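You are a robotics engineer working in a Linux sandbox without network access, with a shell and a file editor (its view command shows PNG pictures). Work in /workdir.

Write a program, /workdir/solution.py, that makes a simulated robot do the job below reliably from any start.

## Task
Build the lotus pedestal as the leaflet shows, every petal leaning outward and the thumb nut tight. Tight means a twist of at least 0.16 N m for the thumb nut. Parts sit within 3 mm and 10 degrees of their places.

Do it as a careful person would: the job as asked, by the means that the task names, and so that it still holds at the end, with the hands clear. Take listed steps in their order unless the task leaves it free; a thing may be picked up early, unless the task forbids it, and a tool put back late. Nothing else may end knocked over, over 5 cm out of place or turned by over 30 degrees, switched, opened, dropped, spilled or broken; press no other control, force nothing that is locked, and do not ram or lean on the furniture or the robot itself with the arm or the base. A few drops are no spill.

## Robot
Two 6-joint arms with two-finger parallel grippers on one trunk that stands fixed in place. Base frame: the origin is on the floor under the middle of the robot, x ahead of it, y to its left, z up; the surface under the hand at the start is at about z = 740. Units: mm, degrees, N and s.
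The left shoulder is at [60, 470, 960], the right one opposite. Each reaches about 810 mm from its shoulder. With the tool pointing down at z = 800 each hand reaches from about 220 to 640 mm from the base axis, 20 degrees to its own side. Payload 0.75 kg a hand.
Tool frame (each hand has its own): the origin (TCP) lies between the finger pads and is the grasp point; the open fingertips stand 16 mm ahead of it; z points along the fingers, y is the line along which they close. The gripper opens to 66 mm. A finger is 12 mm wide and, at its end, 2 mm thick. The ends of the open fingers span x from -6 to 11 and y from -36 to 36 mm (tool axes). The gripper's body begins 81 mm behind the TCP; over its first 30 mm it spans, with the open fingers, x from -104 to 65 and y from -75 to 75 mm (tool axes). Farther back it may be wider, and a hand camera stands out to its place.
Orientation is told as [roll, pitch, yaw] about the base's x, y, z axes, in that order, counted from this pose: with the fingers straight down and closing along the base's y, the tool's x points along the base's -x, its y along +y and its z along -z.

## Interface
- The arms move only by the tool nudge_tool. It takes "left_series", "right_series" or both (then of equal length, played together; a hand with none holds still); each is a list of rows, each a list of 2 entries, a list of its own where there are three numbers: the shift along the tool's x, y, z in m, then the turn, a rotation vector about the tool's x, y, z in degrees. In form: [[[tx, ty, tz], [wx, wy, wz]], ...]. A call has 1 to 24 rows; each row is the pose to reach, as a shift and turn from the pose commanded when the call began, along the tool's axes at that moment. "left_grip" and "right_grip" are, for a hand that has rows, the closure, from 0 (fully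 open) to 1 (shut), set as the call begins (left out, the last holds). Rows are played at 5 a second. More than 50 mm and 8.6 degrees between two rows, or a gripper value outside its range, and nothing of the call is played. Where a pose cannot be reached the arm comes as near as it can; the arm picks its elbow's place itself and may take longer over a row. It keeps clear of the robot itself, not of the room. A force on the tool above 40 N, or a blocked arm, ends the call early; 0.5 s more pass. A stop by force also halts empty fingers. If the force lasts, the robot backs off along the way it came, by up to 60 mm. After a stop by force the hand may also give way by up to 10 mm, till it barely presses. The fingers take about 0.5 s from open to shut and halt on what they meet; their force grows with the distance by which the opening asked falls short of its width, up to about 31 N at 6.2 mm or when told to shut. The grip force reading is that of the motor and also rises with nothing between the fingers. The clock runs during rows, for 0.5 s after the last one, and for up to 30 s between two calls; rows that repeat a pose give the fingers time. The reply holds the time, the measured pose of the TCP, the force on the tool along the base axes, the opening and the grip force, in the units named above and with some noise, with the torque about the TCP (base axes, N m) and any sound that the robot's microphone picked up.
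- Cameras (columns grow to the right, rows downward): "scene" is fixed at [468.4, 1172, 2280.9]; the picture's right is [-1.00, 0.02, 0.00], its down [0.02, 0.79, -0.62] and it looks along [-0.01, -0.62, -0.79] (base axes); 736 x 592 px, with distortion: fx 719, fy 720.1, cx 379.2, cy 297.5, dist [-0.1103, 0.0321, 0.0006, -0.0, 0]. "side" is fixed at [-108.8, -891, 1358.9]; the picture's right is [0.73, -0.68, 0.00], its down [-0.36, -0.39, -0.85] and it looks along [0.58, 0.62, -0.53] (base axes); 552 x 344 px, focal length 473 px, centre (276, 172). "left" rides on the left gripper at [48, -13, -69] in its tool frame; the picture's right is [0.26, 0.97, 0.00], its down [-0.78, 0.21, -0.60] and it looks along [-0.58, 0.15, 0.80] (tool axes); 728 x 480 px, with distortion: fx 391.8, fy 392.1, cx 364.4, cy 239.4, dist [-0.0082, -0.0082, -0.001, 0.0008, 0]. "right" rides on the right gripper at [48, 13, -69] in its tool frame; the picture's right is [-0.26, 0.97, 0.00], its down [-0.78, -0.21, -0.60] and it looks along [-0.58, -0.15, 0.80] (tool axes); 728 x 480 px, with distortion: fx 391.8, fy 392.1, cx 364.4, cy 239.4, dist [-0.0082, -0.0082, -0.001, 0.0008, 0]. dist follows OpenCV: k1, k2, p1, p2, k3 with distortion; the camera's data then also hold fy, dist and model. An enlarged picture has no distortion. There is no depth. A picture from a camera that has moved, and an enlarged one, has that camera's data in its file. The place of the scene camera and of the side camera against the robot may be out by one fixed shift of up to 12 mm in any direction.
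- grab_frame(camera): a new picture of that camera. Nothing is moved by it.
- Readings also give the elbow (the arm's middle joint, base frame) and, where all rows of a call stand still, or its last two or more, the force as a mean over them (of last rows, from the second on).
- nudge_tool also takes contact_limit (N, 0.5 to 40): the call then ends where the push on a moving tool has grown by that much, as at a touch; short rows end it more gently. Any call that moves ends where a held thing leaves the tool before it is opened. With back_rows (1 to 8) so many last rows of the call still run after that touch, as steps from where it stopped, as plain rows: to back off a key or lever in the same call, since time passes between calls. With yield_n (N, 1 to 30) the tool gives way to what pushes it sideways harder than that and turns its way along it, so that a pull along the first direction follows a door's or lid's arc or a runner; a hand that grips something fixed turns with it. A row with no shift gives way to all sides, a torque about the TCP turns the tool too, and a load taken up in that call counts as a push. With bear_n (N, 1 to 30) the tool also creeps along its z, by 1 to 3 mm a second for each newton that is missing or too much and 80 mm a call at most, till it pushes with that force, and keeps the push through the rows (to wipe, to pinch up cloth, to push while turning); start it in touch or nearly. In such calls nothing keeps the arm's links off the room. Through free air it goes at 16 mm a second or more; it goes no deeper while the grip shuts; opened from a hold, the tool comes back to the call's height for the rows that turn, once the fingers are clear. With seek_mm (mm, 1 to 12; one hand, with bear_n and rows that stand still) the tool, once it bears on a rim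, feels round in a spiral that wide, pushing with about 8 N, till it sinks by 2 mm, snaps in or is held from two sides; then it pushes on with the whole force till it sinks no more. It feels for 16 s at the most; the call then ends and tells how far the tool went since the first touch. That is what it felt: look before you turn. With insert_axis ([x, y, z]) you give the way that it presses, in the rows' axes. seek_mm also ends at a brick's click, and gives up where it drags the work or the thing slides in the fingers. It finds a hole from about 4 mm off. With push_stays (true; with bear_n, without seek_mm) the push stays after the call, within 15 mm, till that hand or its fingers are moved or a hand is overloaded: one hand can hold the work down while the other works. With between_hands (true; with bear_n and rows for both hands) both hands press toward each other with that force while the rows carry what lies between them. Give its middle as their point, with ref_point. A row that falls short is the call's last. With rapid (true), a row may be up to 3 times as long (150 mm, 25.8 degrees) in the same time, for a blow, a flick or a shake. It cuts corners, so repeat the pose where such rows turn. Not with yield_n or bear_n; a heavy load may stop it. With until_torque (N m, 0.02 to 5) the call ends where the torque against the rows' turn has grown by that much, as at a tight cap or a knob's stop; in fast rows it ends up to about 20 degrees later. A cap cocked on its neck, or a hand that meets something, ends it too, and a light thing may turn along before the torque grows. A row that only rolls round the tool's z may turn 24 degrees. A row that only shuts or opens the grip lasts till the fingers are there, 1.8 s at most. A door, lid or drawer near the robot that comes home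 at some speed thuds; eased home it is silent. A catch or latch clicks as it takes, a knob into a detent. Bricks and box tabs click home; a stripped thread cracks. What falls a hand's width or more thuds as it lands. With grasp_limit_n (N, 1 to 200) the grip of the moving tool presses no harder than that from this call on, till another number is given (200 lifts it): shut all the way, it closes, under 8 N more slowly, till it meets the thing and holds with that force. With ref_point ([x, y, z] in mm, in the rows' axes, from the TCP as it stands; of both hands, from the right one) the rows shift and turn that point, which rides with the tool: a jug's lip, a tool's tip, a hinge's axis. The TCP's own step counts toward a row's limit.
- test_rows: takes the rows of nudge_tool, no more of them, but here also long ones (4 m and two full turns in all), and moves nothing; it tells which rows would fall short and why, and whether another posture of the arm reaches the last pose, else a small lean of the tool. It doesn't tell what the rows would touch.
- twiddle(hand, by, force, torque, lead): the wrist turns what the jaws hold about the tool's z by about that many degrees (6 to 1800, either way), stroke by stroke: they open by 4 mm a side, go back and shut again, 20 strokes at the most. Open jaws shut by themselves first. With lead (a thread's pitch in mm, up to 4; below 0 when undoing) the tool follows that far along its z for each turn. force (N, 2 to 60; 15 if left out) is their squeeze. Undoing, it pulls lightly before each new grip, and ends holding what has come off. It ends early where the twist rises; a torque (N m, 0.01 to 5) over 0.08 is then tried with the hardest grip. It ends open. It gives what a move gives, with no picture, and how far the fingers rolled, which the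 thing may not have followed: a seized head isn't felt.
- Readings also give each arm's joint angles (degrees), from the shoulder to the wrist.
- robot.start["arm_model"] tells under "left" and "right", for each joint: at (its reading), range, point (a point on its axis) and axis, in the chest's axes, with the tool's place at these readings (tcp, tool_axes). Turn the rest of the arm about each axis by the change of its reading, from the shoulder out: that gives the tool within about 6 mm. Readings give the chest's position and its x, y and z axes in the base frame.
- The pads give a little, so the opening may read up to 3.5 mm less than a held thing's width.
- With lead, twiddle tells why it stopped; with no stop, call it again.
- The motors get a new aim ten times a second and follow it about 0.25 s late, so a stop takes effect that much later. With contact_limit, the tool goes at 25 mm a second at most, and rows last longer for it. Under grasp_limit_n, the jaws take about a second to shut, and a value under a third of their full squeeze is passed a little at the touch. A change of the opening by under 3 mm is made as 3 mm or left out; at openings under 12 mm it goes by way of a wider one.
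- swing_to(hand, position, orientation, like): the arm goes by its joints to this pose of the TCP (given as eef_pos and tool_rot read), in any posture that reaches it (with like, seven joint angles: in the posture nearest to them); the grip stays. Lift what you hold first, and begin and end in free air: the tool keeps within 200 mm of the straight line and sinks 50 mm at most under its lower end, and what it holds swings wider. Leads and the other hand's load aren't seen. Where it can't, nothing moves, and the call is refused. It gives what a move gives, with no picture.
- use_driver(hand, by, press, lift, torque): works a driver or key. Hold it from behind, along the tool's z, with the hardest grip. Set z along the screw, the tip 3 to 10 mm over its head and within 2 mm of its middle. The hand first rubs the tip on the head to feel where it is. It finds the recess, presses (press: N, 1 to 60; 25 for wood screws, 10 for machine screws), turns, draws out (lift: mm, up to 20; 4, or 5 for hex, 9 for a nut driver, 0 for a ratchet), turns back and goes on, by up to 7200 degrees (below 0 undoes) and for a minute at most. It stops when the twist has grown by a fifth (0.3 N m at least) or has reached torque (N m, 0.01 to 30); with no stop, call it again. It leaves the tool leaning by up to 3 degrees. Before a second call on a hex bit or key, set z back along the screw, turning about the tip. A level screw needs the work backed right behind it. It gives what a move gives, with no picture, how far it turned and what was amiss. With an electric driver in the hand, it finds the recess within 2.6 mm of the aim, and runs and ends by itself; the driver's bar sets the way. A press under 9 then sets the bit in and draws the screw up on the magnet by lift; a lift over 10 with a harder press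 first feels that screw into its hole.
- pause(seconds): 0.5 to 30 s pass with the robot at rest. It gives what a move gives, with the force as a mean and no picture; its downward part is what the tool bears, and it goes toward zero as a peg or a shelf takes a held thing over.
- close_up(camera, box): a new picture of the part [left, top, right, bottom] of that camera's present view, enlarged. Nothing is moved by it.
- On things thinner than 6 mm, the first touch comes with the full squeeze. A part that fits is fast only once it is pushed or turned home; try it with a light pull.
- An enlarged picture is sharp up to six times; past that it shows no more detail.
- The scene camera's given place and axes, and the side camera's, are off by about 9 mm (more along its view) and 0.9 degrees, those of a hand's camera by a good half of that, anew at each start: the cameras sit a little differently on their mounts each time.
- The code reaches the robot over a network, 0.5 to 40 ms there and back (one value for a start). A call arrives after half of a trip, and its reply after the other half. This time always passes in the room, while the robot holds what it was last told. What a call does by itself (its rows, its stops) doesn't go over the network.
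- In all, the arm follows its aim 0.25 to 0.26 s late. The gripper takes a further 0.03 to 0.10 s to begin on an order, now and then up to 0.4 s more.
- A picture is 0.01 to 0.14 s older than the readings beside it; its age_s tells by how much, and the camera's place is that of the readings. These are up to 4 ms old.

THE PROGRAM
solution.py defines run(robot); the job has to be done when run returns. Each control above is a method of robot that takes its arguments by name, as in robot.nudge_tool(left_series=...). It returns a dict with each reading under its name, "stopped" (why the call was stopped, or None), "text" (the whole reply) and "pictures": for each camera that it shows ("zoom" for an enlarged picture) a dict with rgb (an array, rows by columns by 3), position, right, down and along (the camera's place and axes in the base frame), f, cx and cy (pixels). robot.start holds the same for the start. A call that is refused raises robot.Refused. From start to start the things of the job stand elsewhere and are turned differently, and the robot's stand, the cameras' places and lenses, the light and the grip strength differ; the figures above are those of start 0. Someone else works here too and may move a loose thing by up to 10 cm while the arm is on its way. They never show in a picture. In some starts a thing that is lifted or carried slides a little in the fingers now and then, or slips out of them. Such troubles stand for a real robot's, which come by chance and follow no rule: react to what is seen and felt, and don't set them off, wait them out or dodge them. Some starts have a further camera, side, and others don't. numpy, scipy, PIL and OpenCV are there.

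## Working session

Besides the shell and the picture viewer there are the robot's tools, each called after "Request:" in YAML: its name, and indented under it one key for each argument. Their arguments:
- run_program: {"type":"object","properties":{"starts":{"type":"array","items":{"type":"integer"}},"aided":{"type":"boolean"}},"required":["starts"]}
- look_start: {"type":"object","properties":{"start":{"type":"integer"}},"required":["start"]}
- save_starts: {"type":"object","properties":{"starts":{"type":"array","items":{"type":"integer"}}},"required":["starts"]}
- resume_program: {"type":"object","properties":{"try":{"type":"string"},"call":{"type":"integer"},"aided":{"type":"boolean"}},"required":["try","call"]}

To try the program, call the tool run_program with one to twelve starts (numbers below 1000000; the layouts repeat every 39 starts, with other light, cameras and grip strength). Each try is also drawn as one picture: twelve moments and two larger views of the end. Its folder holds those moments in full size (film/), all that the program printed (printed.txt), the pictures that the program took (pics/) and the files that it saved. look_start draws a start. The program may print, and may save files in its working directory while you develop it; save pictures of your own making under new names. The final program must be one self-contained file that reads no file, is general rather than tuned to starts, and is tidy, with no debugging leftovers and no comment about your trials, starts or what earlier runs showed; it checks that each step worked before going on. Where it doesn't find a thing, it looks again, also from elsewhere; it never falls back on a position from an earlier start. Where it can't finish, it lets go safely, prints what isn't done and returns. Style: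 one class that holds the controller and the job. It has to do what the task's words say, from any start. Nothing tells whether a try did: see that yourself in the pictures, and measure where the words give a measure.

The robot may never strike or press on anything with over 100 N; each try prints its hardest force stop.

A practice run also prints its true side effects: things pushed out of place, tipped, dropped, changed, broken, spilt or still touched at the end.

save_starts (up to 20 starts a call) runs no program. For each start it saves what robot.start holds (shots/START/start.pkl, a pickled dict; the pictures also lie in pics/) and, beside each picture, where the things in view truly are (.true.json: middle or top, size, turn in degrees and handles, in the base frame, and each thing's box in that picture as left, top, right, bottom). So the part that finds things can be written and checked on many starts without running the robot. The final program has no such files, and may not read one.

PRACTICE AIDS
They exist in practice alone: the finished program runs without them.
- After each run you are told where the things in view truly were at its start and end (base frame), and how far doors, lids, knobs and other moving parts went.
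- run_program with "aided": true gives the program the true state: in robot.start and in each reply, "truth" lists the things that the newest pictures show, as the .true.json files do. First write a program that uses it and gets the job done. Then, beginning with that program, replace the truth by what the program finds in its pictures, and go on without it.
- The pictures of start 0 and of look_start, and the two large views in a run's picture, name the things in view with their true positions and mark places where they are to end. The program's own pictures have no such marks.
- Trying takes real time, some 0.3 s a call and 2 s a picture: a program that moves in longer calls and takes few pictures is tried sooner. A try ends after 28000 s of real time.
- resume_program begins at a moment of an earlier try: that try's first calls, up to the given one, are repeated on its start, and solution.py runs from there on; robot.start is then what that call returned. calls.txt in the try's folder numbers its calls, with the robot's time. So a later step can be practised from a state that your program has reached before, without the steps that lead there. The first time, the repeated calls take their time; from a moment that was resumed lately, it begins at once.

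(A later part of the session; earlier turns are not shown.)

```bash
cd /workdir && md5sum solution.py old/c11/solution.py && wc -l solution.py && for d in runs/036_start*; do echo "== $d"; cat $d/printed.txt | cut -c1-170; done
```

```text
a2fd2068b91f619982e972b9176bbde1  solution.py
a2fd2068b91f619982e972b9176bbde1  old/c11/solution.py
2779 solution.py
== runs/036_start39
Setback at 365 s: the large petal missed its slot.
Setback at 665 s: the large petal slipped.
Setback at 813 s: the large petal isn't where it was.
Setback at 1410 s: the thumb nut isn't seen in the jaws.
Built; the thumb nut took 0.29 N m.
== runs/036_start40
Setback at 633 s: the large petal isn't where it was.
Setback at 897 s: the small petal isn't where it was.
Setback at 1306 s: the base can't be moved.
Setback at 1311 s: the base can't be moved.
Setback at 1366 s: the small petal missed its slot.
Built; the thumb nut took 0.30 N m.
== runs/036_start41
Setback at 313 s: the grip on the large petal failed.
Setback at 338 s: the large petal slipped.
Setback at 545 s: the large petal isn't where it was.
Setback at 591 s: can't reach the large petal.
Setback at 601 s: can't reach the large petal.
Setback at 1007 s: the narrow petal ring isn't seen in the jaws.
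Setback at 1030 s: the stamen collar isn't where it was.
Setback at 1800 s: the thumb nut doesn't get tight.
Built; the thumb nut took 0.28 N m.
== runs/036_start42
Setback at 585 s: the large petal slipped.
Setback at 761 s: the large petal slipped.
Setback at 850 s: the large petal slipped.
Setback at 1059 s: the grip on the small petal failed.
Setback at 1486 s: the hands don't meet.
Built; the thumb nut took 0.25 N m.
== runs/036_start43
Setback at 416 s: the large petal isn't where it was.
Built; the thumb nut took 0.25 N m.
== runs/036_start44
Setback at 337 s: the grip on the large petal failed.
Setback at 358 s: the grip on the large petal failed.
Setback at 446 s: the grip on the large petal failed.
Setback at 464 s: the large petal isn't where it was.
Setback at 622 s: the large petal isn't down in its slot.
Setback at 763 s: the large petal isn't where it was.
Setback at 1336 s: the grip on the small petal failed.
Setback at 1638 s: the small petal isn't where it was.
Setback at 1672 s: the small petal isn't where it was.
Setback at 1706 s: the small petal isn't where it was.
Setback at 1766 s: the small petal slipped.
Setback at 1842 s: the small petal slipped.
Setback at 1919 s: the grip on the small petal failed.
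Built; the thumb nut took 0.26 N m.
== runs/036_start45
Setback at 160 s: the petal skirt isn't where it was.
Setback at 167 s: the petal skirt isn't where it was.
Built; the thumb nut took 0.26 N m.
== runs/036_start46
Setback at 216 s: the ribbed bead isn't where it was.
Setback at 226 s: the ribbed bead isn't where it was.
Setback at 458 s: the large petal slipped.
Setback at 1242 s: the grip on the small petal failed.
Setback at 1333 s: the grip on the small petal failed.
Setback at 1342 s: the small petal isn't where it was.
Setback at 1414 s: the small petal slipped.
Setback at 1518 s: the small petal missed its slot.
Setback at 1678 s: the thumb nut doesn't go over the stud.
Built; the thumb nut took 0.27 N m.
== runs/036_start47
Setback at 439 s: the large petal isn't where it was.
Setback at 784 s: the grip on the small petal failed.
Built; the thumb nut took 0.25 N m.
== runs/036_start48
Setback at 396 s: the large petal isn't where it was.
Setback at 573 s: the large petal isn't where it was.
Setback at 669 s: the large petal isn't where it was.
Setback at 847 s: the grip on the small petal failed.
Setback at 868 s: the grip on the small petal failed.
Setback at 884 s: the small petal isn't where it was.
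Setback at 1197 s: can't get a look at the small petal.
Setback at 1562 s: no way to the thumb nut.
Built; the thumb nut took 0.29 N m.
== runs/036_start49
Setback at 696 s: the large petal isn't where it was.
Setback at 822 s: the large petal isn't seen in the jaws.
Setback at 985 s: the small petal missed its slot.
Setback at 1242 s: no way to the small petal.
Setback at 1255 s: no way to the small petal.
Setback at 1268 s: no way to the small petal.
Setback at 1282 s: no way to the small petal.
Setback at 1298 s: no way to the small petal.
Built; the thumb nut took 0.27 N m.
== runs/036_start50
Setback at 378 s: the large petal isn't where it was.
Setback at 486 s: the large petal jams in its rack.
Setback at 498 s: the large petal isn't where it was.
Setback at 558 s: the large petal isn't where it was.
Built; the thumb nut took 0.30 N m.
```

Request:
run_program:
  starts: [51,52,53,54,55,56,57,58,59,60,61,62]

```text
start 51: the program ran to its end; ended at 1796 s after 1219 calls; force stops 0; side effects: none; picture: runs/037_start51/film.png
truly, at the start (base frame, mm): pedestal base middle [400.0, 10.0, 844.0], turned -60.0 degrees; petal skirt middle [400.0, 185.0, 755.0], turned -90.0 degrees; ribbed bead middle [519.0, 548.0, 751.0], turned -104.0 degrees; flower plate middle [431.0, -164.0, 748.0], turned -86.0 degrees; wide petal ring middle [399.0, -307.0, 754.0], turned -88.0 degrees; narrow petal ring middle [428.0, 382.0, 753.0], turned 23.0 degrees; stamen collar middle [354.0, -398.0, 746.0], turned 5.0 degrees; seed pod middle [418.0, -500.0, 757.0], turned -23.0 degrees; large petal middle [342.0, 453.0, 746.0], turned -4.0 degrees; large petal middle [511.0, 363.0, 781.0], turned 177.0 degrees; large petal middle [334.0, 300.0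, 746.0], turned 19.0 degrees; large petal middle [646.0, 340.0, 746.0], turned -115.0 degrees; large petal middle [581.0, 359.0, 781.0], turned 177.0 degrees; large petal middle [630.0, 575.0, 746.0], turned -29.0 degrees; small petal middle [283.0, -217.0, 746.0], turned 146.0 degrees; small petal middle [480.0, -345.0, 746.0], turned 90.0 degrees
truly, at the end (base frame, mm): pedestal base middle [329.0, -139.0, 844.0], turned 119.0 degrees; petal skirt middle [330.0, -139.0, 781.0], turned 40.0 degrees; ribbed bead middle [330.0, -139.0, 807.0], turned 131.0 degrees; flower plate middle [330.0, -139.0, 826.0], turned 78.0 degrees; wide petal ring middle [329.0, -139.0, 849.0], turned 55.0 degrees; narrow petal ring middle [329.0, -139.0, 876.0], turned -179.0 degrees; stamen collar middle [329.0, -139.0, 895.0], turned -61.0 degrees; seed pod middle [329.0, -138.0, 917.0], turned 3.0 degrees; large petal middle [361.0, -93.0, 872.0], turned 55.0 degrees; large petal middle [384.0, -144.0, 872.0], turned -5.0 degrees; large petal middle [353.0, -189.0, 872.0], turned -65.0 degrees; large petal middle [306.0, -88.0, 872.0], turned 115.0 degrees; large petal middle [297.0, -184.0, 872.0], turned -125.0 degrees; large petal middle [274.0, -134.0, 872.0], turned 175.0 degrees; small petal middle [330.0, -176.0, 896.0], turned -89.0 degrees; small petal middle [297.0, -158.0, 896.0], turned -149.0 degrees
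Setback at 356 s: the base isn't where it was.
Setback at 360 s: the base isn't to be seen.
Setback at 362 s: the base isn't to be seen.
Setback at 453 s: a rack has been moved.
Setback at 475 s: the grip on the large petal failed.
Setback at 551 s: the grip on the large petal failed.
Setback at 1373 s: the small petal slipped.
Setback at 1582 s: the thumb nut doesn't go over the stud.
Built; the thumb nut took 0.26 N m.

start 52: the program ran to its end; ended at 1563 s after 1039 calls; force stops 0; side effects: none; picture: runs/037_start52/film.png
truly, at the start (base frame, mm): pedestal base middle [450.0, 10.0, 844.0], turned -60.0 degrees; petal skirt middle [392.0, 196.0, 755.0], turned 93.0 degrees; ribbed bead middle [462.0, 305.0, 751.0], turned -102.0 degrees; flower plate middle [414.0, -182.0, 748.0], turned -78.0 degrees; wide petal ring middle [467.0, -334.0, 754.0], turned -87.0 degrees; narrow petal ring middle [441.0, 390.0, 753.0], turned -98.0 degrees; stamen collar middle [324.0, -150.0, 746.0], turned -92.0 degrees; seed pod middle [358.0, -314.0, 757.0], turned -152.0 degrees; large petal middle [345.0, 343.0, 746.0], turned 154.0 degrees; large petal middle [475.0, 497.0, 746.0], turned -53.0 degrees; large petal middle [672.0, 445.0, 764.0], turned -103.0 degrees; large petal middle [514.0, 383.0, 746.0], turned -79.0 degrees; large petal middle [559.0, 518.0, 746.0], turned 99.0 degrees; large petal middle [702.0, 305.0, 746.0], turned 31.0 degrees; small petal middle [542.0, -304.0, 758.0], turned -23.0 degrees; small petal middle [685.0, -228.0, 746.0], turned 39.0 degrees
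truly, at the end (base frame, mm): pedestal base middle [396.0, -77.0, 844.0], turned 52.0 degrees; petal skirt middle [396.0, -77.0, 781.0], turned 148.0 degrees; ribbed bead middle [396.0, -77.0, 807.0], turned -86.0 degrees; flower plate middle [395.0, -77.0, 826.0], turned 34.0 degrees; wide petal ring middle [396.0, -77.0, 849.0], turned -8.0 degrees; narrow petal ring middle [396.0, -77.0, 876.0], turned -10.0 degrees; stamen collar middle [397.0, -77.0, 895.0], turned 179.0 degrees; seed pod middle [397.0, -77.0, 917.0], turned -152.0 degrees; large petal middle [451.0, -85.0, 872.0], turned -8.0 degrees; large petal middle [362.0, -120.0, 872.0], turned -128.0 degrees; large petal middle [341.0, -69.0, 872.0], turned 172.0 degrees; large petal middle [375.0, -26.0, 872.0], turned 112.0 degrees; large petal middle [416.0, -129.0, 872.0], turned -68.0 degrees; large petal middle [430.0, -33.0, 872.0], turned 52.0 degrees; small petal middle [361.0, -90.0, 896.0], turned -160.0 degrees; small petal middle [368.0, -53.0, 896.0], turned 140.0 degrees
Setback at 217 s: the flower plate isn't where it was.
Setback at 223 s: the flower plate isn't where it was.
Setback at 1044 s: the slot is taken.
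Setback at 1050 s: the base can't be moved.
Setback at 1053 s: the base can't be moved.
Setback at 1274 s: the base can't be moved.
Setback at 1278 s: the base can't be moved.
Setback at 1283 s: the base can't be moved.
Built; the thumb nut took 0.25 N m.

start 53: the program ran to its end; ended at 1672 s after 1112 calls; force stops 0; side effects: none; picture: runs/037_start53/film.png
truly, at the start (base frame, mm): pedestal base middle [462.0, -36.0, 844.0], turned 112.0 degrees; petal skirt middle [500.0, 135.0, 755.0], turned -90.0 degrees; ribbed bead middle [387.0, 222.0, 751.0], turned -90.0 degrees; flower plate middle [415.0, -217.0, 748.0], turned -14.0 degrees; wide petal ring middle [510.0, -340.0, 754.0], turned -90.0 degrees; narrow petal ring middle [400.0, 116.0, 753.0], turned 177.0 degrees; stamen collar middle [379.0, -308.0, 746.0], turned 22.0 degrees; seed pod middle [454.0, -489.0, 757.0], turned 18.0 degrees; large petal middle [548.0, 396.0, 746.0], turned 62.0 degrees; large petal middle [464.0, 292.0, 746.0], turned 115.0 degrees; large petal middle [767.0, 427.0, 746.0], turned -53.0 degrees; large petal middle [460.0, 433.0, 746.0], turned 56.0 degrees; large petal middle [755.0, 358.0, 746.0], turned 96.0 degrees; large petal middle [561.0, 270.0, 758.0], turned 19.0 degrees; small petal middle [628.0, -323.0, 777.0], turned 180.0 degrees; small petal middle [514.0, -518.0, 746.0], turned 168.0 degrees
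truly, at the end (base frame, mm): pedestal base middle [440.0, -111.0, 844.0], turned -167.0 degrees; petal skirt middle [439.0, -111.0, 781.0], turned -5.0 degrees; ribbed bead middle [440.0, -111.0, 807.0], turned -97.0 degrees; flower plate middle [439.0, -111.0, 826.0], turned 20.0 degrees; wide petal ring middle [440.0, -111.0, 849.0], turned -47.0 degrees; narrow petal ring middle [440.0, -111.0, 876.0], turned -107.0 degrees; stamen collar middle [440.0, -111.0, 895.0], turned -70.0 degrees; seed pod middle [440.0, -110.0, 917.0], turned 47.0 degrees; large petal middle [424.0, -164.0, 872.0], turned -107.0 degrees; large petal middle [386.0, -123.0, 872.0], turned -167.0 degrees; large petal middle [402.0, -71.0, 872.0], turned 133.0 degrees; large petal middle [478.0, -152.0, 872.0], turned -47.0 degrees; large petal middle [494.0, -99.0, 872.0], turned 13.0 degrees; large petal middle [457.0, -58.0, 872.0], turned 73.0 degrees; small petal middle [468.0, -86.0, 896.0], turned 43.0 degrees; small petal middle [448.0, -148.0, 896.0], turned -77.0 degrees
Setback at 762 s: the large petal isn't where it was.
Setback at 793 s: the large petal isn't where it was.
Setback at 1012 s: the small petal isn't seen in the jaws.
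Setback at 1116 s: the small petal isn't where it was.
Built; the thumb nut took 0.29 N m.

start 54: the program ran to its end; ended at 1976 s after 1392 calls; force stops 0; side effects: none; picture: runs/037_start54/film.png
truly, at the start (base frame, mm): pedestal base middle [400.0, -90.0, 844.0], turned -60.0 degrees; petal skirt middle [385.0, 89.0, 755.0], turned -86.0 degrees; ribbed bead middle [604.0, 455.0, 751.0], turned 28.0 degrees; flower plate middle [382.0, -511.0, 748.0], turned -8.0 degrees; wide petal ring middle [414.0, -372.0, 754.0], turned -87.0 degrees; narrow petal ring middle [441.0, 206.0, 753.0], turned 103.0 degrees; stamen collar middle [377.0, -262.0, 746.0], turned 75.0 degrees; seed pod middle [453.0, -641.0, 757.0], turned -168.0 degrees; large petal middle [384.0, 417.0, 746.0], turned 7.0 degrees; large petal middle [669.0, 262.0, 746.0], turned 47.0 degrees; large petal middle [462.0, 433.0, 746.0], turned 144.0 degrees; large petal middle [316.0, 310.0, 746.0], turned 111.0 degrees; large petal middle [318.0, 189.0, 746.0], turned -85.0 degrees; large petal middle [558.0, 170.0, 764.0], turned 94.0 degrees; small petal middle [573.0, -557.0, 746.0], turned 71.0 degrees; small petal middle [467.0, -257.0, 746.0], turned 37.0 degrees
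truly, at the end (base frame, mm): pedestal base middle [357.0, -77.0, 844.0], turned 56.0 degrees; petal skirt middle [358.0, -76.0, 781.0], turned -87.0 degrees; ribbed bead middle [358.0, -77.0, 807.0], turned 177.0 degrees; flower plate middle [357.0, -77.0, 826.0], turned -82.0 degrees; wide petal ring middle [357.0, -77.0, 849.0], turned 115.0 degrees; narrow petal ring middle [357.0, -77.0, 876.0], turned -126.0 degrees; stamen collar middle [357.0, -76.0, 895.0], turned -69.0 degrees; seed pod middle [357.0, -76.0, 917.0], turned -111.0 degrees; large petal middle [412.0, -81.0, 872.0], turned -5.0 degrees; large petal middle [389.0, -31.0, 872.0], turned 55.0 degrees; large petal middle [381.0, -127.0, 872.0], turned -65.0 degrees; large petal middle [326.0, -122.0, 872.0], turned -125.0 degrees; large petal middle [334.0, -26.0, 872.0], turned 115.0 degrees; large petal middle [302.0, -72.0, 872.0], turned 175.0 degrees; small petal middle [391.0, -61.0, 896.0], turned 24.0 degrees; small petal middle [323.0, -92.0, 896.0], turned -156.0 degrees
Setback at 225 s: the flower plate isn't where it was.
Setback at 233 s: the flower plate isn't where it was.
Setback at 1524 s: the thumb nut doesn't get tight.
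Setback at 1666 s: the thumb nut doesn't get tight.
Setback at 1811 s: the thumb nut doesn't get tight.
Built; the thumb nut took 0.25 N m.

start 55: the program ran to its end; ended at 2333 s after 1410 calls; force stops 0; side effects: none; picture: runs/037_start55/film.png
truly, at the start (base frame, mm): pedestal base middle [433.0, 64.0, 844.0], turned -57.0 degrees; petal skirt middle [369.0, 249.0, 755.0], turned -179.0 degrees; ribbed bead middle [451.0, 363.0, 751.0], turned -69.0 degrees; flower plate middle [460.0, -110.0, 748.0], turned -90.0 degrees; wide petal ring middle [393.0, -251.0, 754.0], turned 3.0 degrees; narrow petal ring middle [374.0, 466.0, 753.0], turned 94.0 degrees; stamen collar middle [340.0, -100.0, 746.0], turned 5.0 degrees; seed pod middle [555.0, -446.0, 757.0], turned 131.0 degrees; large petal middle [573.0, 514.0, 759.0], turned -80.0 degrees; large petal middle [717.0, 432.0, 746.0], turned 88.0 degrees; large petal middle [505.0, 370.0, 754.0], turned -174.0 degrees; large petal middle [592.0, 622.0, 746.0], turned 175.0 degrees; large petal middle [467.0, 259.0, 746.0], turned 156.0 degrees; large petal middle [453.0, 568.0, 746.0], turned 83.0 degrees; small petal middle [578.0, -223.0, 777.0], turned -180.0 degrees; small petal middle [728.0, -242.0, 746.0], turned -78.0 degrees
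truly, at the end (base frame, mm): pedestal base middle [386.0, -58.0, 844.0], turned 120.0 degrees; petal skirt middle [387.0, -57.0, 781.0], turned 179.0 degrees; ribbed bead middle [387.0, -57.0, 807.0], turned 96.0 degrees; flower plate middle [386.0, -57.0, 826.0], turned 19.0 degrees; wide petal ring middle [386.0, -58.0, 849.0], turned 119.0 degrees; narrow petal ring middle [386.0, -58.0, 876.0], turned -121.0 degrees; stamen collar middle [386.0, -57.0, 895.0], turned -76.0 degrees; seed pod middle [600.0, -499.0, 757.0], turned 164.0 degrees; large petal middle [413.0, -106.0, 872.0], turned -61.0 degrees; large petal middle [359.0, -9.0, 872.0], turned 119.0 degrees; large petal middle [331.0, -56.0, 872.0], turned 179.0 degrees; large petal middle [441.0, -59.0, 872.0], turned -1.0 degrees; large petal middle [358.0, -105.0, 872.0], turned -121.0 degrees; large petal middle [414.0, -10.0, 872.0], turned 59.0 degrees; small petal middle [354.0, -38.0, 896.0], turned 149.0 degrees; small petal middle [385.0, -95.0, 896.0], turned -91.0 degrees
Setback at 233 s: the flower plate isn't where it was.
Setback at 242 s: the flower plate isn't where it was.
Setback at 707 s: the large petal isn't where it was.
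Setback at 898 s: the small petal isn't where it was.
Setback at 979 s: the small petal missed its slot.
Setback at 1029 s: the small petal isn't down in its slot.
Setback at 1288 s: the small petal isn't where it was.
Setback at 1395 s: the small petal isn't where it was.
Setback at 1452 s: no small petal is to be seen.
Setback at 1538 s: the small petal isn't where it was.
Setback at 1597 s: no small petal is to be seen.
Setback at 1667 s: no small petal is to be seen.
Setback at 1745 s: the small petal isn't where it was.
Setback at 1806 s: no small petal is to be seen.
Setback at 1919 s: the small petal isn't where it was.
Setback at 2006 s: no small petal is to be seen.
Setback at 2070 s: no small petal is to be seen.
Setback at 2147 s: the small petal can be neither gripped nor pushed free.
Setback at 2185 s: the small petal slipped.
Setback at 2327 s: a rack has been moved.
Gave up: a rack has been moved.
Not done: 1 x small petal not fitted, 1 x seed pod not fitted, 1 x thumb nut not fitted, thumb nut not tight.

start 56: the program ran to its end; ended at 1874 s after 1089 calls; force stops 0; side effects: none; picture: runs/037_start56/film.png
truly, at the start (base frame, mm): pedestal base middle [500.0, 60.0, 844.0], turned -60.0 degrees; petal skirt middle [486.0, 338.0, 755.0], turned -93.0 degrees; ribbed bead middle [427.0, 220.0, 751.0], turned -100.0 degrees; flower plate middle [514.0, -112.0, 748.0], turned -95.0 degrees; wide petal ring middle [507.0, -231.0, 754.0], turned -100.0 degrees; narrow petal ring middle [425.0, 501.0, 753.0], turned -131.0 degrees; stamen collar middle [397.0, -190.0, 746.0], turned -124.0 degrees; seed pod middle [544.0, -485.0, 757.0], turned -129.0 degrees; large petal middle [500.0, 588.0, 746.0], turned -96.0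 degrees; large petal middle [576.0, 400.0, 746.0], turned -68.0 degrees; large petal middle [627.0, 321.0, 781.0], turned 176.0 degrees; large petal middle [769.0, 439.0, 746.0], turned 98.0 degrees; large petal middle [615.0, 572.0, 746.0], turned -163.0 degrees; large petal middle [697.0, 316.0, 781.0], turned 176.0 degrees; small petal middle [761.0, -362.0, 746.0], turned -95.0 degrees; small petal middle [569.0, -312.0, 746.0], turned 49.0 degrees
truly, at the end (base frame, mm): pedestal base middle [439.0, -65.0, 844.0], turned 71.0 degrees; petal skirt middle [438.0, -65.0, 781.0], turned -31.0 degrees; ribbed bead middle [439.0, -65.0, 807.0], turned -32.0 degrees; flower plate middle [439.0, -65.0, 826.0], turned 29.0 degrees; wide petal ring middle [439.0, -65.0, 849.0], turned 10.0 degrees; narrow petal ring middle [439.0, -65.0, 876.0], turned -47.0 degrees; stamen collar middle [439.0, -66.0, 895.0], turned 79.0 degrees; seed pod middle [544.0, -485.0, 757.0], turned -129.0 degrees; large petal middle [493.0, -55.0, 872.0], turned 10.0 degrees; large petal middle [458.0, -13.0, 872.0], turned 70.0 degrees; large petal middle [420.0, -117.0, 872.0], turned -110.0 degrees; large petal middle [403.0, -23.0, 872.0], turned 130.0 degrees; large petal middle [475.0, -108.0, 872.0], turned -50.0 degrees; large petal middle [384.0, -75.0, 872.0], turned -170.0 degrees; small petal middle [403.0, -54.0, 896.0], turned 163.0 degrees; small petal middle [447.0, -102.0, 896.0], turned -77.0 degrees
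Setback at 425 s: the large petal isn't where it was.
Setback at 610 s: the large petal isn't where it was.
Setback at 1291 s: no way to the small petal.
Setback at 1304 s: no way to the small petal.
Setback at 1441 s: no way to the small petal.
Setback at 1476 s: no way to the small petal.
Setback at 1492 s: no way to the small petal.
Setback at 1508 s: no way to the small petal.
Setback at 1523 s: no way to the small petal.
Setback at 1540 s: no way to the small petal.
Setback at 1554 s: no way to the small petal.
Setback at 1620 s: no way to the small petal.
Setback at 1634 s: no way to the small petal.
Setback at 1650 s: no way to the small petal.
Setback at 1668 s: no way to the small petal.
Setback at 1698 s: the small petal isn't where it was.
Setback at 1716 s: no way to the small petal.
Setback at 1734 s: no way to the small petal.
Setback at 1749 s: no way to the small petal.
Setback at 1793 s: no way to the small petal.
Setback at 1808 s: no way to the small petal.
Gave up: no way to the small petal.
Not done: 1 x small petal not fitted, 1 x seed pod not fitted, 1 x thumb nut not fitted, thumb nut not tight.

start 57: the program ran to its end; ended at 1417 s after 956 calls; force stops 0; side effects: none; picture: runs/037_start57/film.png
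truly, at the start (base frame, mm): pedestal base middle [361.0, 46.0, 844.0], turned 103.0 degrees; petal skirt middle [294.0, 282.0, 755.0], turned -152.0 degrees; ribbed bead middle [577.0, 602.0, 751.0], turned 92.0 degrees; flower plate middle [379.0, -123.0, 748.0], turned 68.0 degrees; wide petal ring middle [421.0, -248.0, 754.0], turned -96.0 degrees; narrow petal ring middle [349.0, 475.0, 753.0], turned 178.0 degrees; stamen collar middle [422.0, -336.0, 746.0], turned -109.0 degrees; seed pod middle [483.0, -444.0, 757.0], turned -24.0 degrees; large petal middle [665.0, 547.0, 746.0], turned -96.0 degrees; large petal middle [524.0, 405.0, 781.0], turned -180.0 degrees; large petal middle [416.0, 295.0, 746.0], turned -122.0 degrees; large petal middle [594.0, 486.0, 781.0], turned 180.0 degrees; large petal middle [399.0, 621.0, 746.0], turned 35.0 degrees; large petal middle [662.0, 402.0, 746.0], turned -37.0 degrees; small petal middle [505.0, -335.0, 763.0], turned 25.0 degrees; small petal middle [303.0, -384.0, 746.0], turned -88.0 degrees
truly, at the end (base frame, mm): pedestal base middle [342.0, -33.0, 844.0], turned 172.0 degrees; petal skirt middle [342.0, -33.0, 781.0], turned -1.0 degrees; ribbed bead middle [342.0, -33.0, 807.0], turned 81.0 degrees; flower plate middle [342.0, -33.0, 826.0], turned 173.0 degrees; wide petal ring middle [341.0, -33.0, 849.0], turned 51.0 degrees; narrow petal ring middle [342.0, -33.0, 876.0], turned 54.0 degrees; stamen collar middle [341.0, -32.0, 895.0], turned 157.0 degrees; seed pod middle [342.0, -33.0, 917.0], turned 18.0 degrees; large petal middle [377.0, 10.0, 872.0], turned 51.0 degrees; large petal middle [306.0, -75.0, 872.0], turned -129.0 degrees; large petal middle [396.0, -41.0, 872.0],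 turned -9.0 degrees; large petal middle [287.0, -24.0, 872.0], turned 171.0 degrees; large petal middle [361.0, -84.0, 872.0], turned -69.0 degrees; large petal middle [322.0, 19.0, 872.0], turned 111.0 degrees; small petal middle [376.0, -17.0, 896.0], turned 24.0 degrees; small petal middle [372.0, -54.0, 896.0], turned -36.0 degrees
Setback at 1184 s: the small petal missed its slot.
Built; the thumb nut took 0.25 N m.

start 58: the program ran to its end; ended at 2391 s after 1491 calls; force stops 0; side effects: lotus large holder tipped; lotus large holder on the floor; lotus large on the floor; picture: runs/037_start58/film.png
truly, at the start (base frame, mm): pedestal base middle [450.0, 60.0, 844.0], turned -60.0 degrees; petal skirt middle [450.0, 235.0, 755.0], turned -90.0 degrees; ribbed bead middle [516.0, 384.0, 751.0], turned -109.0 degrees; flower plate middle [485.0, -111.0, 748.0], turned -89.0 degrees; wide petal ring middle [478.0, -225.0, 754.0], turned -86.0 degrees; narrow petal ring middle [477.0, 631.0, 753.0], turned 8.0 degrees; stamen collar middle [384.0, -231.0, 746.0], turned 109.0 degrees; seed pod middle [447.0, -433.0, 757.0], turned -8.0 degrees; large petal middle [347.0, 435.0, 746.0], turned 166.0 degrees; large petal middle [393.0, 575.0, 746.0], turned 40.0 degrees; large petal middle [391.0, 337.0, 746.0], turned -20.0 degrees; large petal middle [696.0, 539.0, 746.0], turned 129.0 degrees; large petal middle [685.0, 411.0, 764.0], turned -140.0 degrees; large petal middle [670.0, 333.0, 781.0], turned -176.0 degrees; small petal middle [471.0, -371.0, 746.0], turned -42.0 degrees; small petal middle [646.0, -190.0, 756.0], turned -106.0 degrees
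truly, at the end (base frame, mm): pedestal base middle [394.0, -54.0, 844.0], turned 142.0 degrees; petal skirt middle [394.0, -54.0, 781.0], turned 87.0 degrees; ribbed bead middle [394.0, -54.0, 807.0], turned -74.0 degrees; flower plate middle [394.0, -54.0, 826.0], turned 69.0 degrees; wide petal ring middle [394.0, -54.0, 849.0], turned 20.0 degrees; narrow petal ring middle [477.0, 631.0, 753.0], turned 8.0 degrees; stamen collar middle [384.0, -231.0, 746.0], turned 109.0 degrees; seed pod middle [447.0, -433.0, 757.0], turned -8.0 degrees; large petal middle [435.0, -91.0, 872.0], turned -40.0 degrees; large petal middle [403.0, 0.0, 872.0], turned 80.0 degrees; large petal middle [446.0, -35.0, 872.0], turned 20.0 degrees; large petal middle [384.0, -109.0, 872.0], turned -100.0 degrees; large petal middle [342.0, -73.0, 872.0], turned -160.0 degrees; large petal middle [70.0, 492.0, 6.0], turned -57.0 degrees; small petal middle [471.0, -371.0, 746.0], turned -42.0 degrees; small petal middle [646.0, -190.0, 756.0], turned -106.0 degrees
Setback at 504 s: the large petal isn't seen in the jaws.
Setback at 545 s: the large petal isn't down in its slot.
Setback at 630 s: a rack has been moved.
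Setback at 694 s: a rack has been moved.
Setback at 816 s: a rack has been moved.
Setback at 922 s: a rack has been moved.
Setback at 1009 s: a rack has been moved.
Setback at 1138 s: no large petal is to be seen.
Setback at 1200 s: no large petal is to be seen.
Setback at 1261 s: no large petal is to be seen.
Setback at 1322 s: no large petal is to be seen.
Setback at 1387 s: no large petal is to be seen.
Setback at 1449 s: no large petal is to be seen.
Setback at 1510 s: no large petal is to be seen.
Setback at 1571 s: no large petal is to be seen.
Setback at 1634 s: no large petal is to be seen.
Setback at 1694 s: no large petal is to be seen.
Setback at 1756 s: no large petal is to be seen.
Setback at 1816 s: no large petal is to be seen.
Setback at 1880 s: no large petal is to be seen.
Setback at 1944 s: no large petal is to be seen.
Setback at 2008 s: no large petal is to be seen.
Setback at 2072 s: no large petal is to be seen.
Setback at 2134 s: no large petal is to be seen.
Setback at 2196 s: no large petal is to be seen.
Setback at 2258 s: no large petal is to be seen.
Setback at 2319 s: no large petal is to be seen.
Gave up: no large petal is to be seen.
Not done: 1 x large petal not fitted, 1 x narrow petal ring not fitted, 1 x stamen collar not fitted, 6 x small petal not fitted, 1 x seed pod not fitted, 1 x thumb nut not fitted, thumb nut not tight.

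start 59: the program ran to its end; ended at 1755 s after 1185 calls; force stops 0; side effects: none; picture: runs/037_start59/film.png
truly, at the start (base frame, mm): pedestal base middle [355.0, -95.0, 844.0], turned 17.0 degrees; petal skirt middle [373.0, 113.0, 755.0], turned -95.0 degrees; ribbed bead middle [332.0, 256.0, 751.0], turned -8.0 degrees; flower plate middle [412.0, -286.0, 748.0], turned -85.0 degrees; wide petal ring middle [406.0, -398.0, 754.0], turned -89.0 degrees; narrow petal ring middle [371.0, 397.0, 753.0], turned -166.0 degrees; stamen collar middle [308.0, -282.0, 746.0], turned 24.0 degrees; seed pod middle [386.0, -586.0, 757.0], turned -129.0 degrees; large petal middle [524.0, 336.0, 781.0], turned 180.0 degrees; large petal middle [472.0, 471.0, 746.0], turned -128.0 degrees; large petal middle [421.0, 235.0, 746.0], turned 8.0 degrees; large petal middle [594.0, 336.0, 781.0], turned 180.0 degrees; large petal middle [669.0, 251.0, 746.0], turned -81.0 degrees; large petal middle [663.0, 372.0, 746.0], turned -146.0 degrees; small petal middle [301.0, -357.0, 746.0], turned 127.0 degrees; small petal middle [287.0, -439.0, 746.0], turned 179.0 degrees
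truly, at the end (base frame, mm): pedestal base middle [358.0, -87.0, 844.0], turned 112.0 degrees; petal skirt middle [359.0, -87.0, 781.0], turned -62.0 degrees; ribbed bead middle [357.0, -86.0, 807.0], turned -16.0 degrees; flower plate middle [357.0, -86.0, 826.0], turned -13.0 degrees; wide petal ring middle [357.0, -87.0, 849.0], turned -68.0 degrees; narrow petal ring middle [357.0, -87.0, 876.0], turned -129.0 degrees; stamen collar middle [358.0, -87.0, 895.0], turned -128.0 degrees; seed pod middle [358.0, -87.0, 917.0], turned -91.0 degrees; large petal middle [323.0, -130.0, 872.0], turned -128.0 degrees; large petal middle [378.0, -138.0, 872.0], turned -68.0 degrees; large petal middle [412.0, -95.0, 872.0], turned -8.0 degrees; large petal middle [303.0, -79.0, 872.0], turned 172.0 degrees; large petal middle [337.0, -35.0, 872.0], turned 112.0 degrees; large petal middle [392.0, -44.0, 872.0], turned 52.0 degrees; small petal middle [392.0, -73.0, 896.0], turned 21.0 degrees; small petal middle [387.0, -110.0, 896.0], turned -39.0 degrees
Setback at 334 s: the large petal isn't where it was.
Setback at 386 s: the large petal isn't where it was.
Setback at 565 s: a rack has been moved.
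Setback at 609 s: the large petal slipped.
Setback at 1432 s: the base can't be moved.
Setback at 1436 s: the base can't be moved.
Built; the thumb nut took 0.28 N m.

start 60: the program ran to its end; ended at 1921 s after 1222 calls; force stops 0; side effects: none; picture: runs/037_start60/film.png
truly, at the start (base frame, mm): pedestal base middle [400.0, -90.0, 844.0], turned -60.0 degrees; petal skirt middle [411.0, 104.0, 755.0], turned -90.0 degrees; ribbed bead middle [425.0, 236.0, 751.0], turned -88.0 degrees; flower plate middle [411.0, -265.0, 748.0], turned -97.0 degrees; wide petal ring middle [401.0, -381.0, 754.0], turned -90.0 degrees; narrow petal ring middle [353.0, 373.0, 753.0], turned 135.0 degrees; stamen collar middle [295.0, -258.0, 746.0], turned -34.0 degrees; seed pod middle [299.0, -453.0, 757.0], turned 44.0 degrees; large petal middle [469.0, 351.0, 758.0], turned -20.0 degrees; large petal middle [362.0, 277.0, 746.0], turned -6.0 degrees; large petal middle [289.0, 66.0, 746.0], turned -143.0 degrees; large petal middle [524.0, 498.0, 746.0], turned 122.0 degrees; large petal middle [657.0, 374.0, 746.0], turned 118.0 degrees; large petal middle [665.0, 178.0, 746.0], turned -50.0 degrees; small petal middle [493.0, -343.0, 756.0], turned -26.0 degrees; small petal middle [364.0, -475.0, 746.0], turned 151.0 degrees
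truly, at the end (base frame, mm): pedestal base middle [340.0, -105.0, 844.0], turned 38.0 degrees; petal skirt middle [340.0, -104.0, 781.0], turned 38.0 degrees; flower plate middle [340.0, -105.0, 826.0], turned -35.0 degrees; wide petal ring middle [340.0, -105.0, 849.0], turned -22.0 degrees; narrow petal ring middle [340.0, -105.0, 876.0], turned 160.0 degrees; stamen collar middle [340.0, -105.0, 895.0], turned -152.0 degrees; seed pod middle [340.0, -105.0, 917.0], turned 168.0 degrees; large petal middle [391.0, -126.0, 872.0], turned -22.0 degrees; large petal middle [347.0, -160.0, 872.0], turned -82.0 degrees; large petal middle [332.0, -50.0, 872.0], turned 98.0 degrees; large petal middle [296.0, -139.0, 872.0], turned -142.0 degrees; large petal middle [289.0, -84.0, 872.0], turned 158.0 degrees; large petal middle [384.0, -71.0, 872.0], turned 38.0 degrees; small petal middle [353.0, -70.0, 896.0], turned 70.0 degrees; small petal middle [364.0, -134.0, 896.0], turned -50.0 degrees; small petal middle [303.0, -111.0, 896.0], turned -170.0 degrees
Setback at 1302 s: the small petal isn't where it was.
Setback at 1465 s: the small petal isn't where it was.
Setback at 1494 s: the small petal isn't where it was.
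Setback at 1525 s: the small petal isn't where it was.
Built; the thumb nut took 0.32 N m.

start 61: the program ran to its end; ended at 1658 s after 1057 calls; force stops 0; side effects: none; picture: runs/037_start61/film.png
truly, at the start (base frame, mm): pedestal base middle [378.0, -53.0, 844.0], turned 170.0 degrees; petal skirt middle [397.0, 148.0, 755.0], turned -102.0 degrees; ribbed bead middle [416.0, 297.0, 751.0], turned -74.0 degrees; flower plate middle [398.0, -249.0, 748.0], turned -93.0 degrees; wide petal ring middle [435.0, -472.0, 754.0], turned 87.0 degrees; narrow petal ring middle [314.0, 437.0, 753.0], turned -32.0 degrees; stamen collar middle [297.0, -206.0, 746.0], turned -165.0 degrees; seed pod middle [307.0, -454.0, 757.0], turned 64.0 degrees; large petal middle [321.0, 319.0, 746.0], turned 167.0 degrees; large petal middle [510.0, 304.0, 781.0], turned -179.0 degrees; large petal middle [272.0, 157.0, 746.0], turned -113.0 degrees; large petal middle [614.0, 534.0, 746.0], turned 99.0 degrees; large petal middle [533.0, 431.0, 746.0], turned -180.0 degrees; large petal middle [661.0, 297.0, 746.0], turned -127.0 degrees; small petal middle [666.0, -406.0, 746.0], turned 176.0 degrees; small petal middle [320.0, -355.0, 746.0], turned -54.0 degrees
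truly, at the end (base frame, mm): pedestal base middle [366.0, -49.0, 844.0], turned 108.0 degrees; petal skirt middle [366.0, -49.0, 781.0], turned 54.0 degrees; ribbed bead middle [366.0, -49.0, 807.0], turned 118.0 degrees; flower plate middle [366.0, -48.0, 826.0], turned -72.0 degrees; wide petal ring middle [366.0, -49.0, 849.0], turned 167.0 degrees; narrow petal ring middle [366.0, -49.0, 876.0], turned -10.0 degrees; stamen collar middle [366.0, -48.0, 895.0], turned 88.0 degrees; seed pod middle [366.0, -48.0, 917.0], turned 23.0 degrees; large petal middle [312.0, -37.0, 872.0], turned 167.0 degrees; large petal middle [404.0, -9.0, 872.0], turned 47.0 degrees; large petal middle [328.0, -89.0, 872.0], turned -133.0 degrees; large petal middle [382.0, -102.0, 872.0], turned -73.0 degrees; large petal middle [420.0, -61.0, 872.0], turned -13.0 degrees; large petal middle [349.0, 4.0, 872.0], turned 107.0 degrees; small petal middle [338.0, -24.0, 896.0], turned 140.0 degrees; small petal middle [395.0, -73.0, 896.0], turned -40.0 degrees
Setback at 1239 s: the small petal isn't where it was.
Built; the thumb nut took 0.25 N m.

start 62: the program ran to its end; ended at 2733 s after 1616 calls; force stops 0; side effects: none; picture: runs/037_start62/film.png
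truly, at the start (base frame, mm): pedestal base middle [400.0, -40.0, 844.0], turned -60.0 degrees; petal skirt middle [397.0, 175.0, 755.0], turned 95.0 degrees; ribbed bead middle [557.0, 491.0, 751.0], turned 87.0 degrees; flower plate middle [410.0, -210.0, 748.0], turned -90.0 degrees; wide petal ring middle [412.0, -326.0, 754.0], turned -84.0 degrees; narrow petal ring middle [425.0, 433.0, 753.0], turned -131.0 degrees; stamen collar middle [325.0, -515.0, 746.0], turned -97.0 degrees; seed pod middle [291.0, -241.0, 757.0], turned -117.0 degrees; large petal middle [430.0, 311.0, 746.0], turned 39.0 degrees; large petal middle [647.0, 516.0, 746.0], turned -3.0 degrees; large petal middle [512.0, 220.0, 781.0], turned -180.0 degrees; large petal middle [581.0, 382.0, 781.0], turned -180.0 degrees; large petal middle [662.0, 382.0, 746.0], turned 105.0 degrees; large petal middle [582.0, 220.0, 781.0], turned -180.0 degrees; small petal middle [477.0, -598.0, 746.0], turned -24.0 degrees; small petal middle [676.0, -354.0, 746.0], turned 103.0 degrees
truly, at the end (base frame, mm): pedestal base middle [372.0, -35.0, 844.0], turned 114.0 degrees; petal skirt middle [372.0, -34.0, 781.0], turned -150.0 degrees; ribbed bead middle [371.0, -34.0, 807.0], turned -51.0 degrees; flower plate middle [372.0, -35.0, 826.0], turned 48.0 degrees; wide petal ring middle [372.0, -34.0, 849.0], turned 53.0 degrees; narrow petal ring middle [372.0, -34.0, 876.0], turned -5.0 degrees; stamen collar middle [371.0, -35.0, 895.0], turned 164.0 degrees; seed pod middle [371.0, -35.0, 917.0], turned -132.0 degrees; large petal middle [405.0, 10.0, 872.0], turned 53.0 degrees; large petal middle [427.0, -41.0, 872.0], turned -7.0 degrees; large petal middle [339.0, -79.0, 872.0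], turned -127.0 degrees; large petal middle [394.0, -85.0, 872.0], turned -67.0 degrees; large petal middle [350.0, 17.0, 872.0], turned 113.0 degrees; large petal middle [317.0, -28.0, 872.0], turned 173.0 degrees; small petal middle [402.0, -56.0, 896.0], turned -35.0 degrees; small petal middle [338.0, -51.0, 896.0], turned -155.0 degrees
Setback at 203 s: the ribbed bead isn't where it was.
Setback at 338 s: a rack has been moved.
Setback at 346 s: the ribbed bead isn't where it was.
Setback at 476 s: a rack has been moved.
Setback at 486 s: the ribbed bead isn't where it was.
Setback at 630 s: a rack has been moved.
Setback at 646 s: the ribbed bead isn't where it was.
Setback at 853 s: the large petal isn't where it was.
Setback at 997 s: the large petal isn't where it was.
Setback at 1032 s: the large petal slipped.
Setback at 1193 s: a rack has been moved.
Setback at 1365 s: the large petal slipped.
Setback at 1383 s: the large petal slipped.
Setback at 1444 s: a rack has been moved.
Setback at 1486 s: the large petal isn't where it was.
Setback at 2314 s: the small petal slipped.
Setback at 2390 s: the small petal isn't where it was.
Built; the thumb nut took 0.26 N m.
```

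View /workdir/runs/037_start58/film.png

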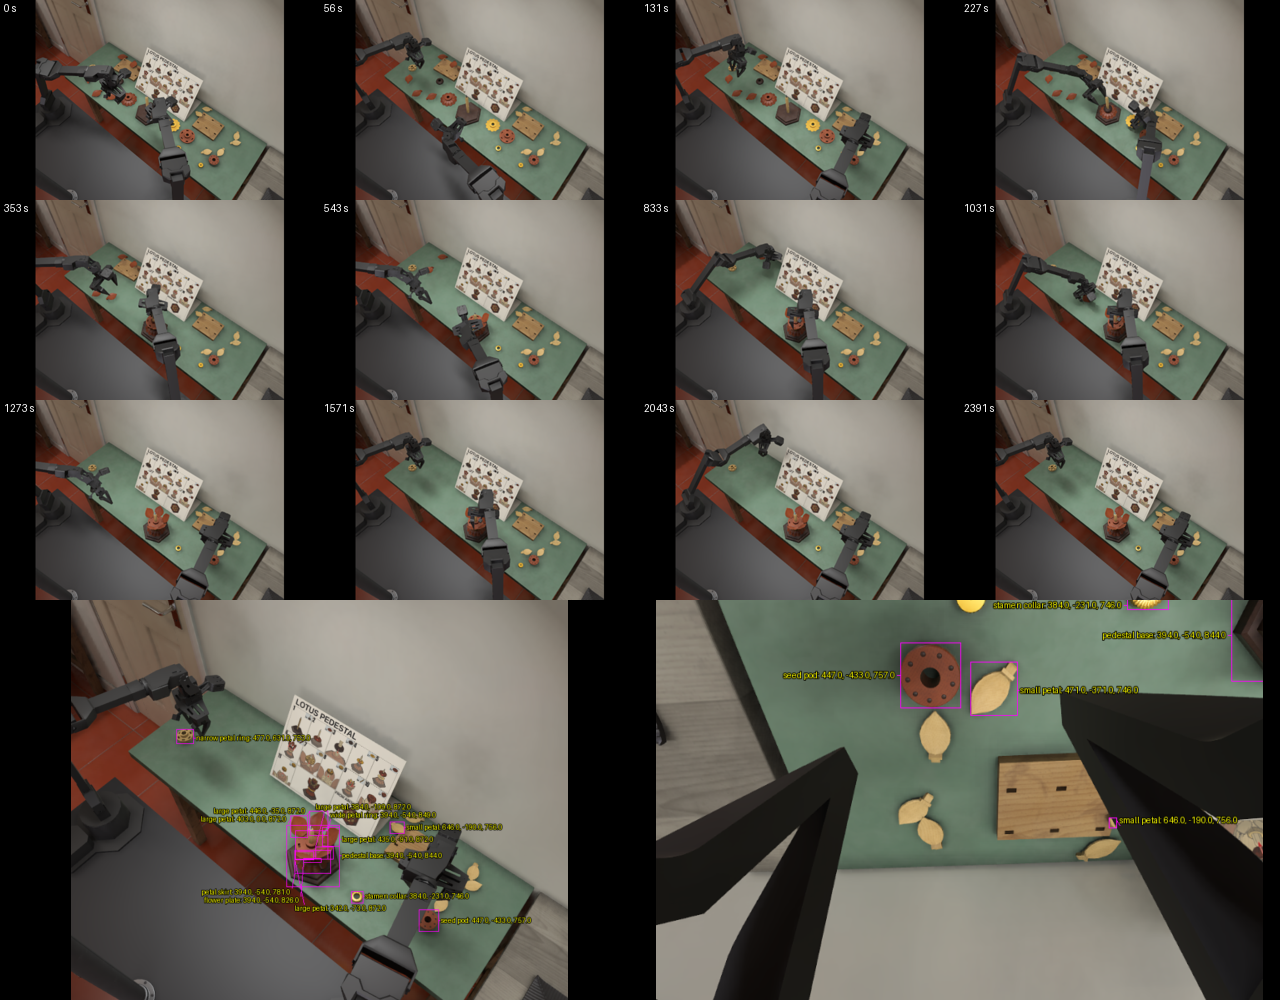

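```bash
cd /workdir && wc -l src/*.py && ls w | head -80 && ls runs/037_start58 && ls runs/037_start58/pics | wc -l
```

```text
   131 src/a_geom.py
   139 src/b_mesh.py
   259 src/c_parts.py
   329 src/d_vision.py
    81 src/d_zpush.py
    77 src/e_arm.py
   395 src/f_control.py
    89 src/g_calib.py
   204 src/h_find.py
   300 src/i_handle.py
   260 src/j_stack.py
   248 src/k_petal.py
   137 src/l_nut.py
   126 src/m_job.py
  2775 total
a.png
all.py
b.png
base0.py
build.sh
cal.pkl
crops.py
d1.py
dev.py
draw.py
ends.py
errs.sh
final.sh
g1.py
g2.py
g3.py
lg.sh
lib.py
lint.py
m0.png
m12.png
m24.png
m36.png
m_arm.py
m_base.py
m_finger.py
m_lag.py
m_petal.py
m_petal2.py
m_round.py
mont.py
ms.sh
nuth.py
petal.pkl
petal2.pkl
plan2d.py
refit.py
sub.py
sysid.py
t.py
tail.py
takes.py
tops.py
x1.py
x10.py
x11.py
x12.py
x13.py
x2.py
x3.py
x4.py
x5.py
x6.py
x7.py
x8.py
x9.py
calls.txt
film
film.png
pics
printed.txt
solution.py
1120
```

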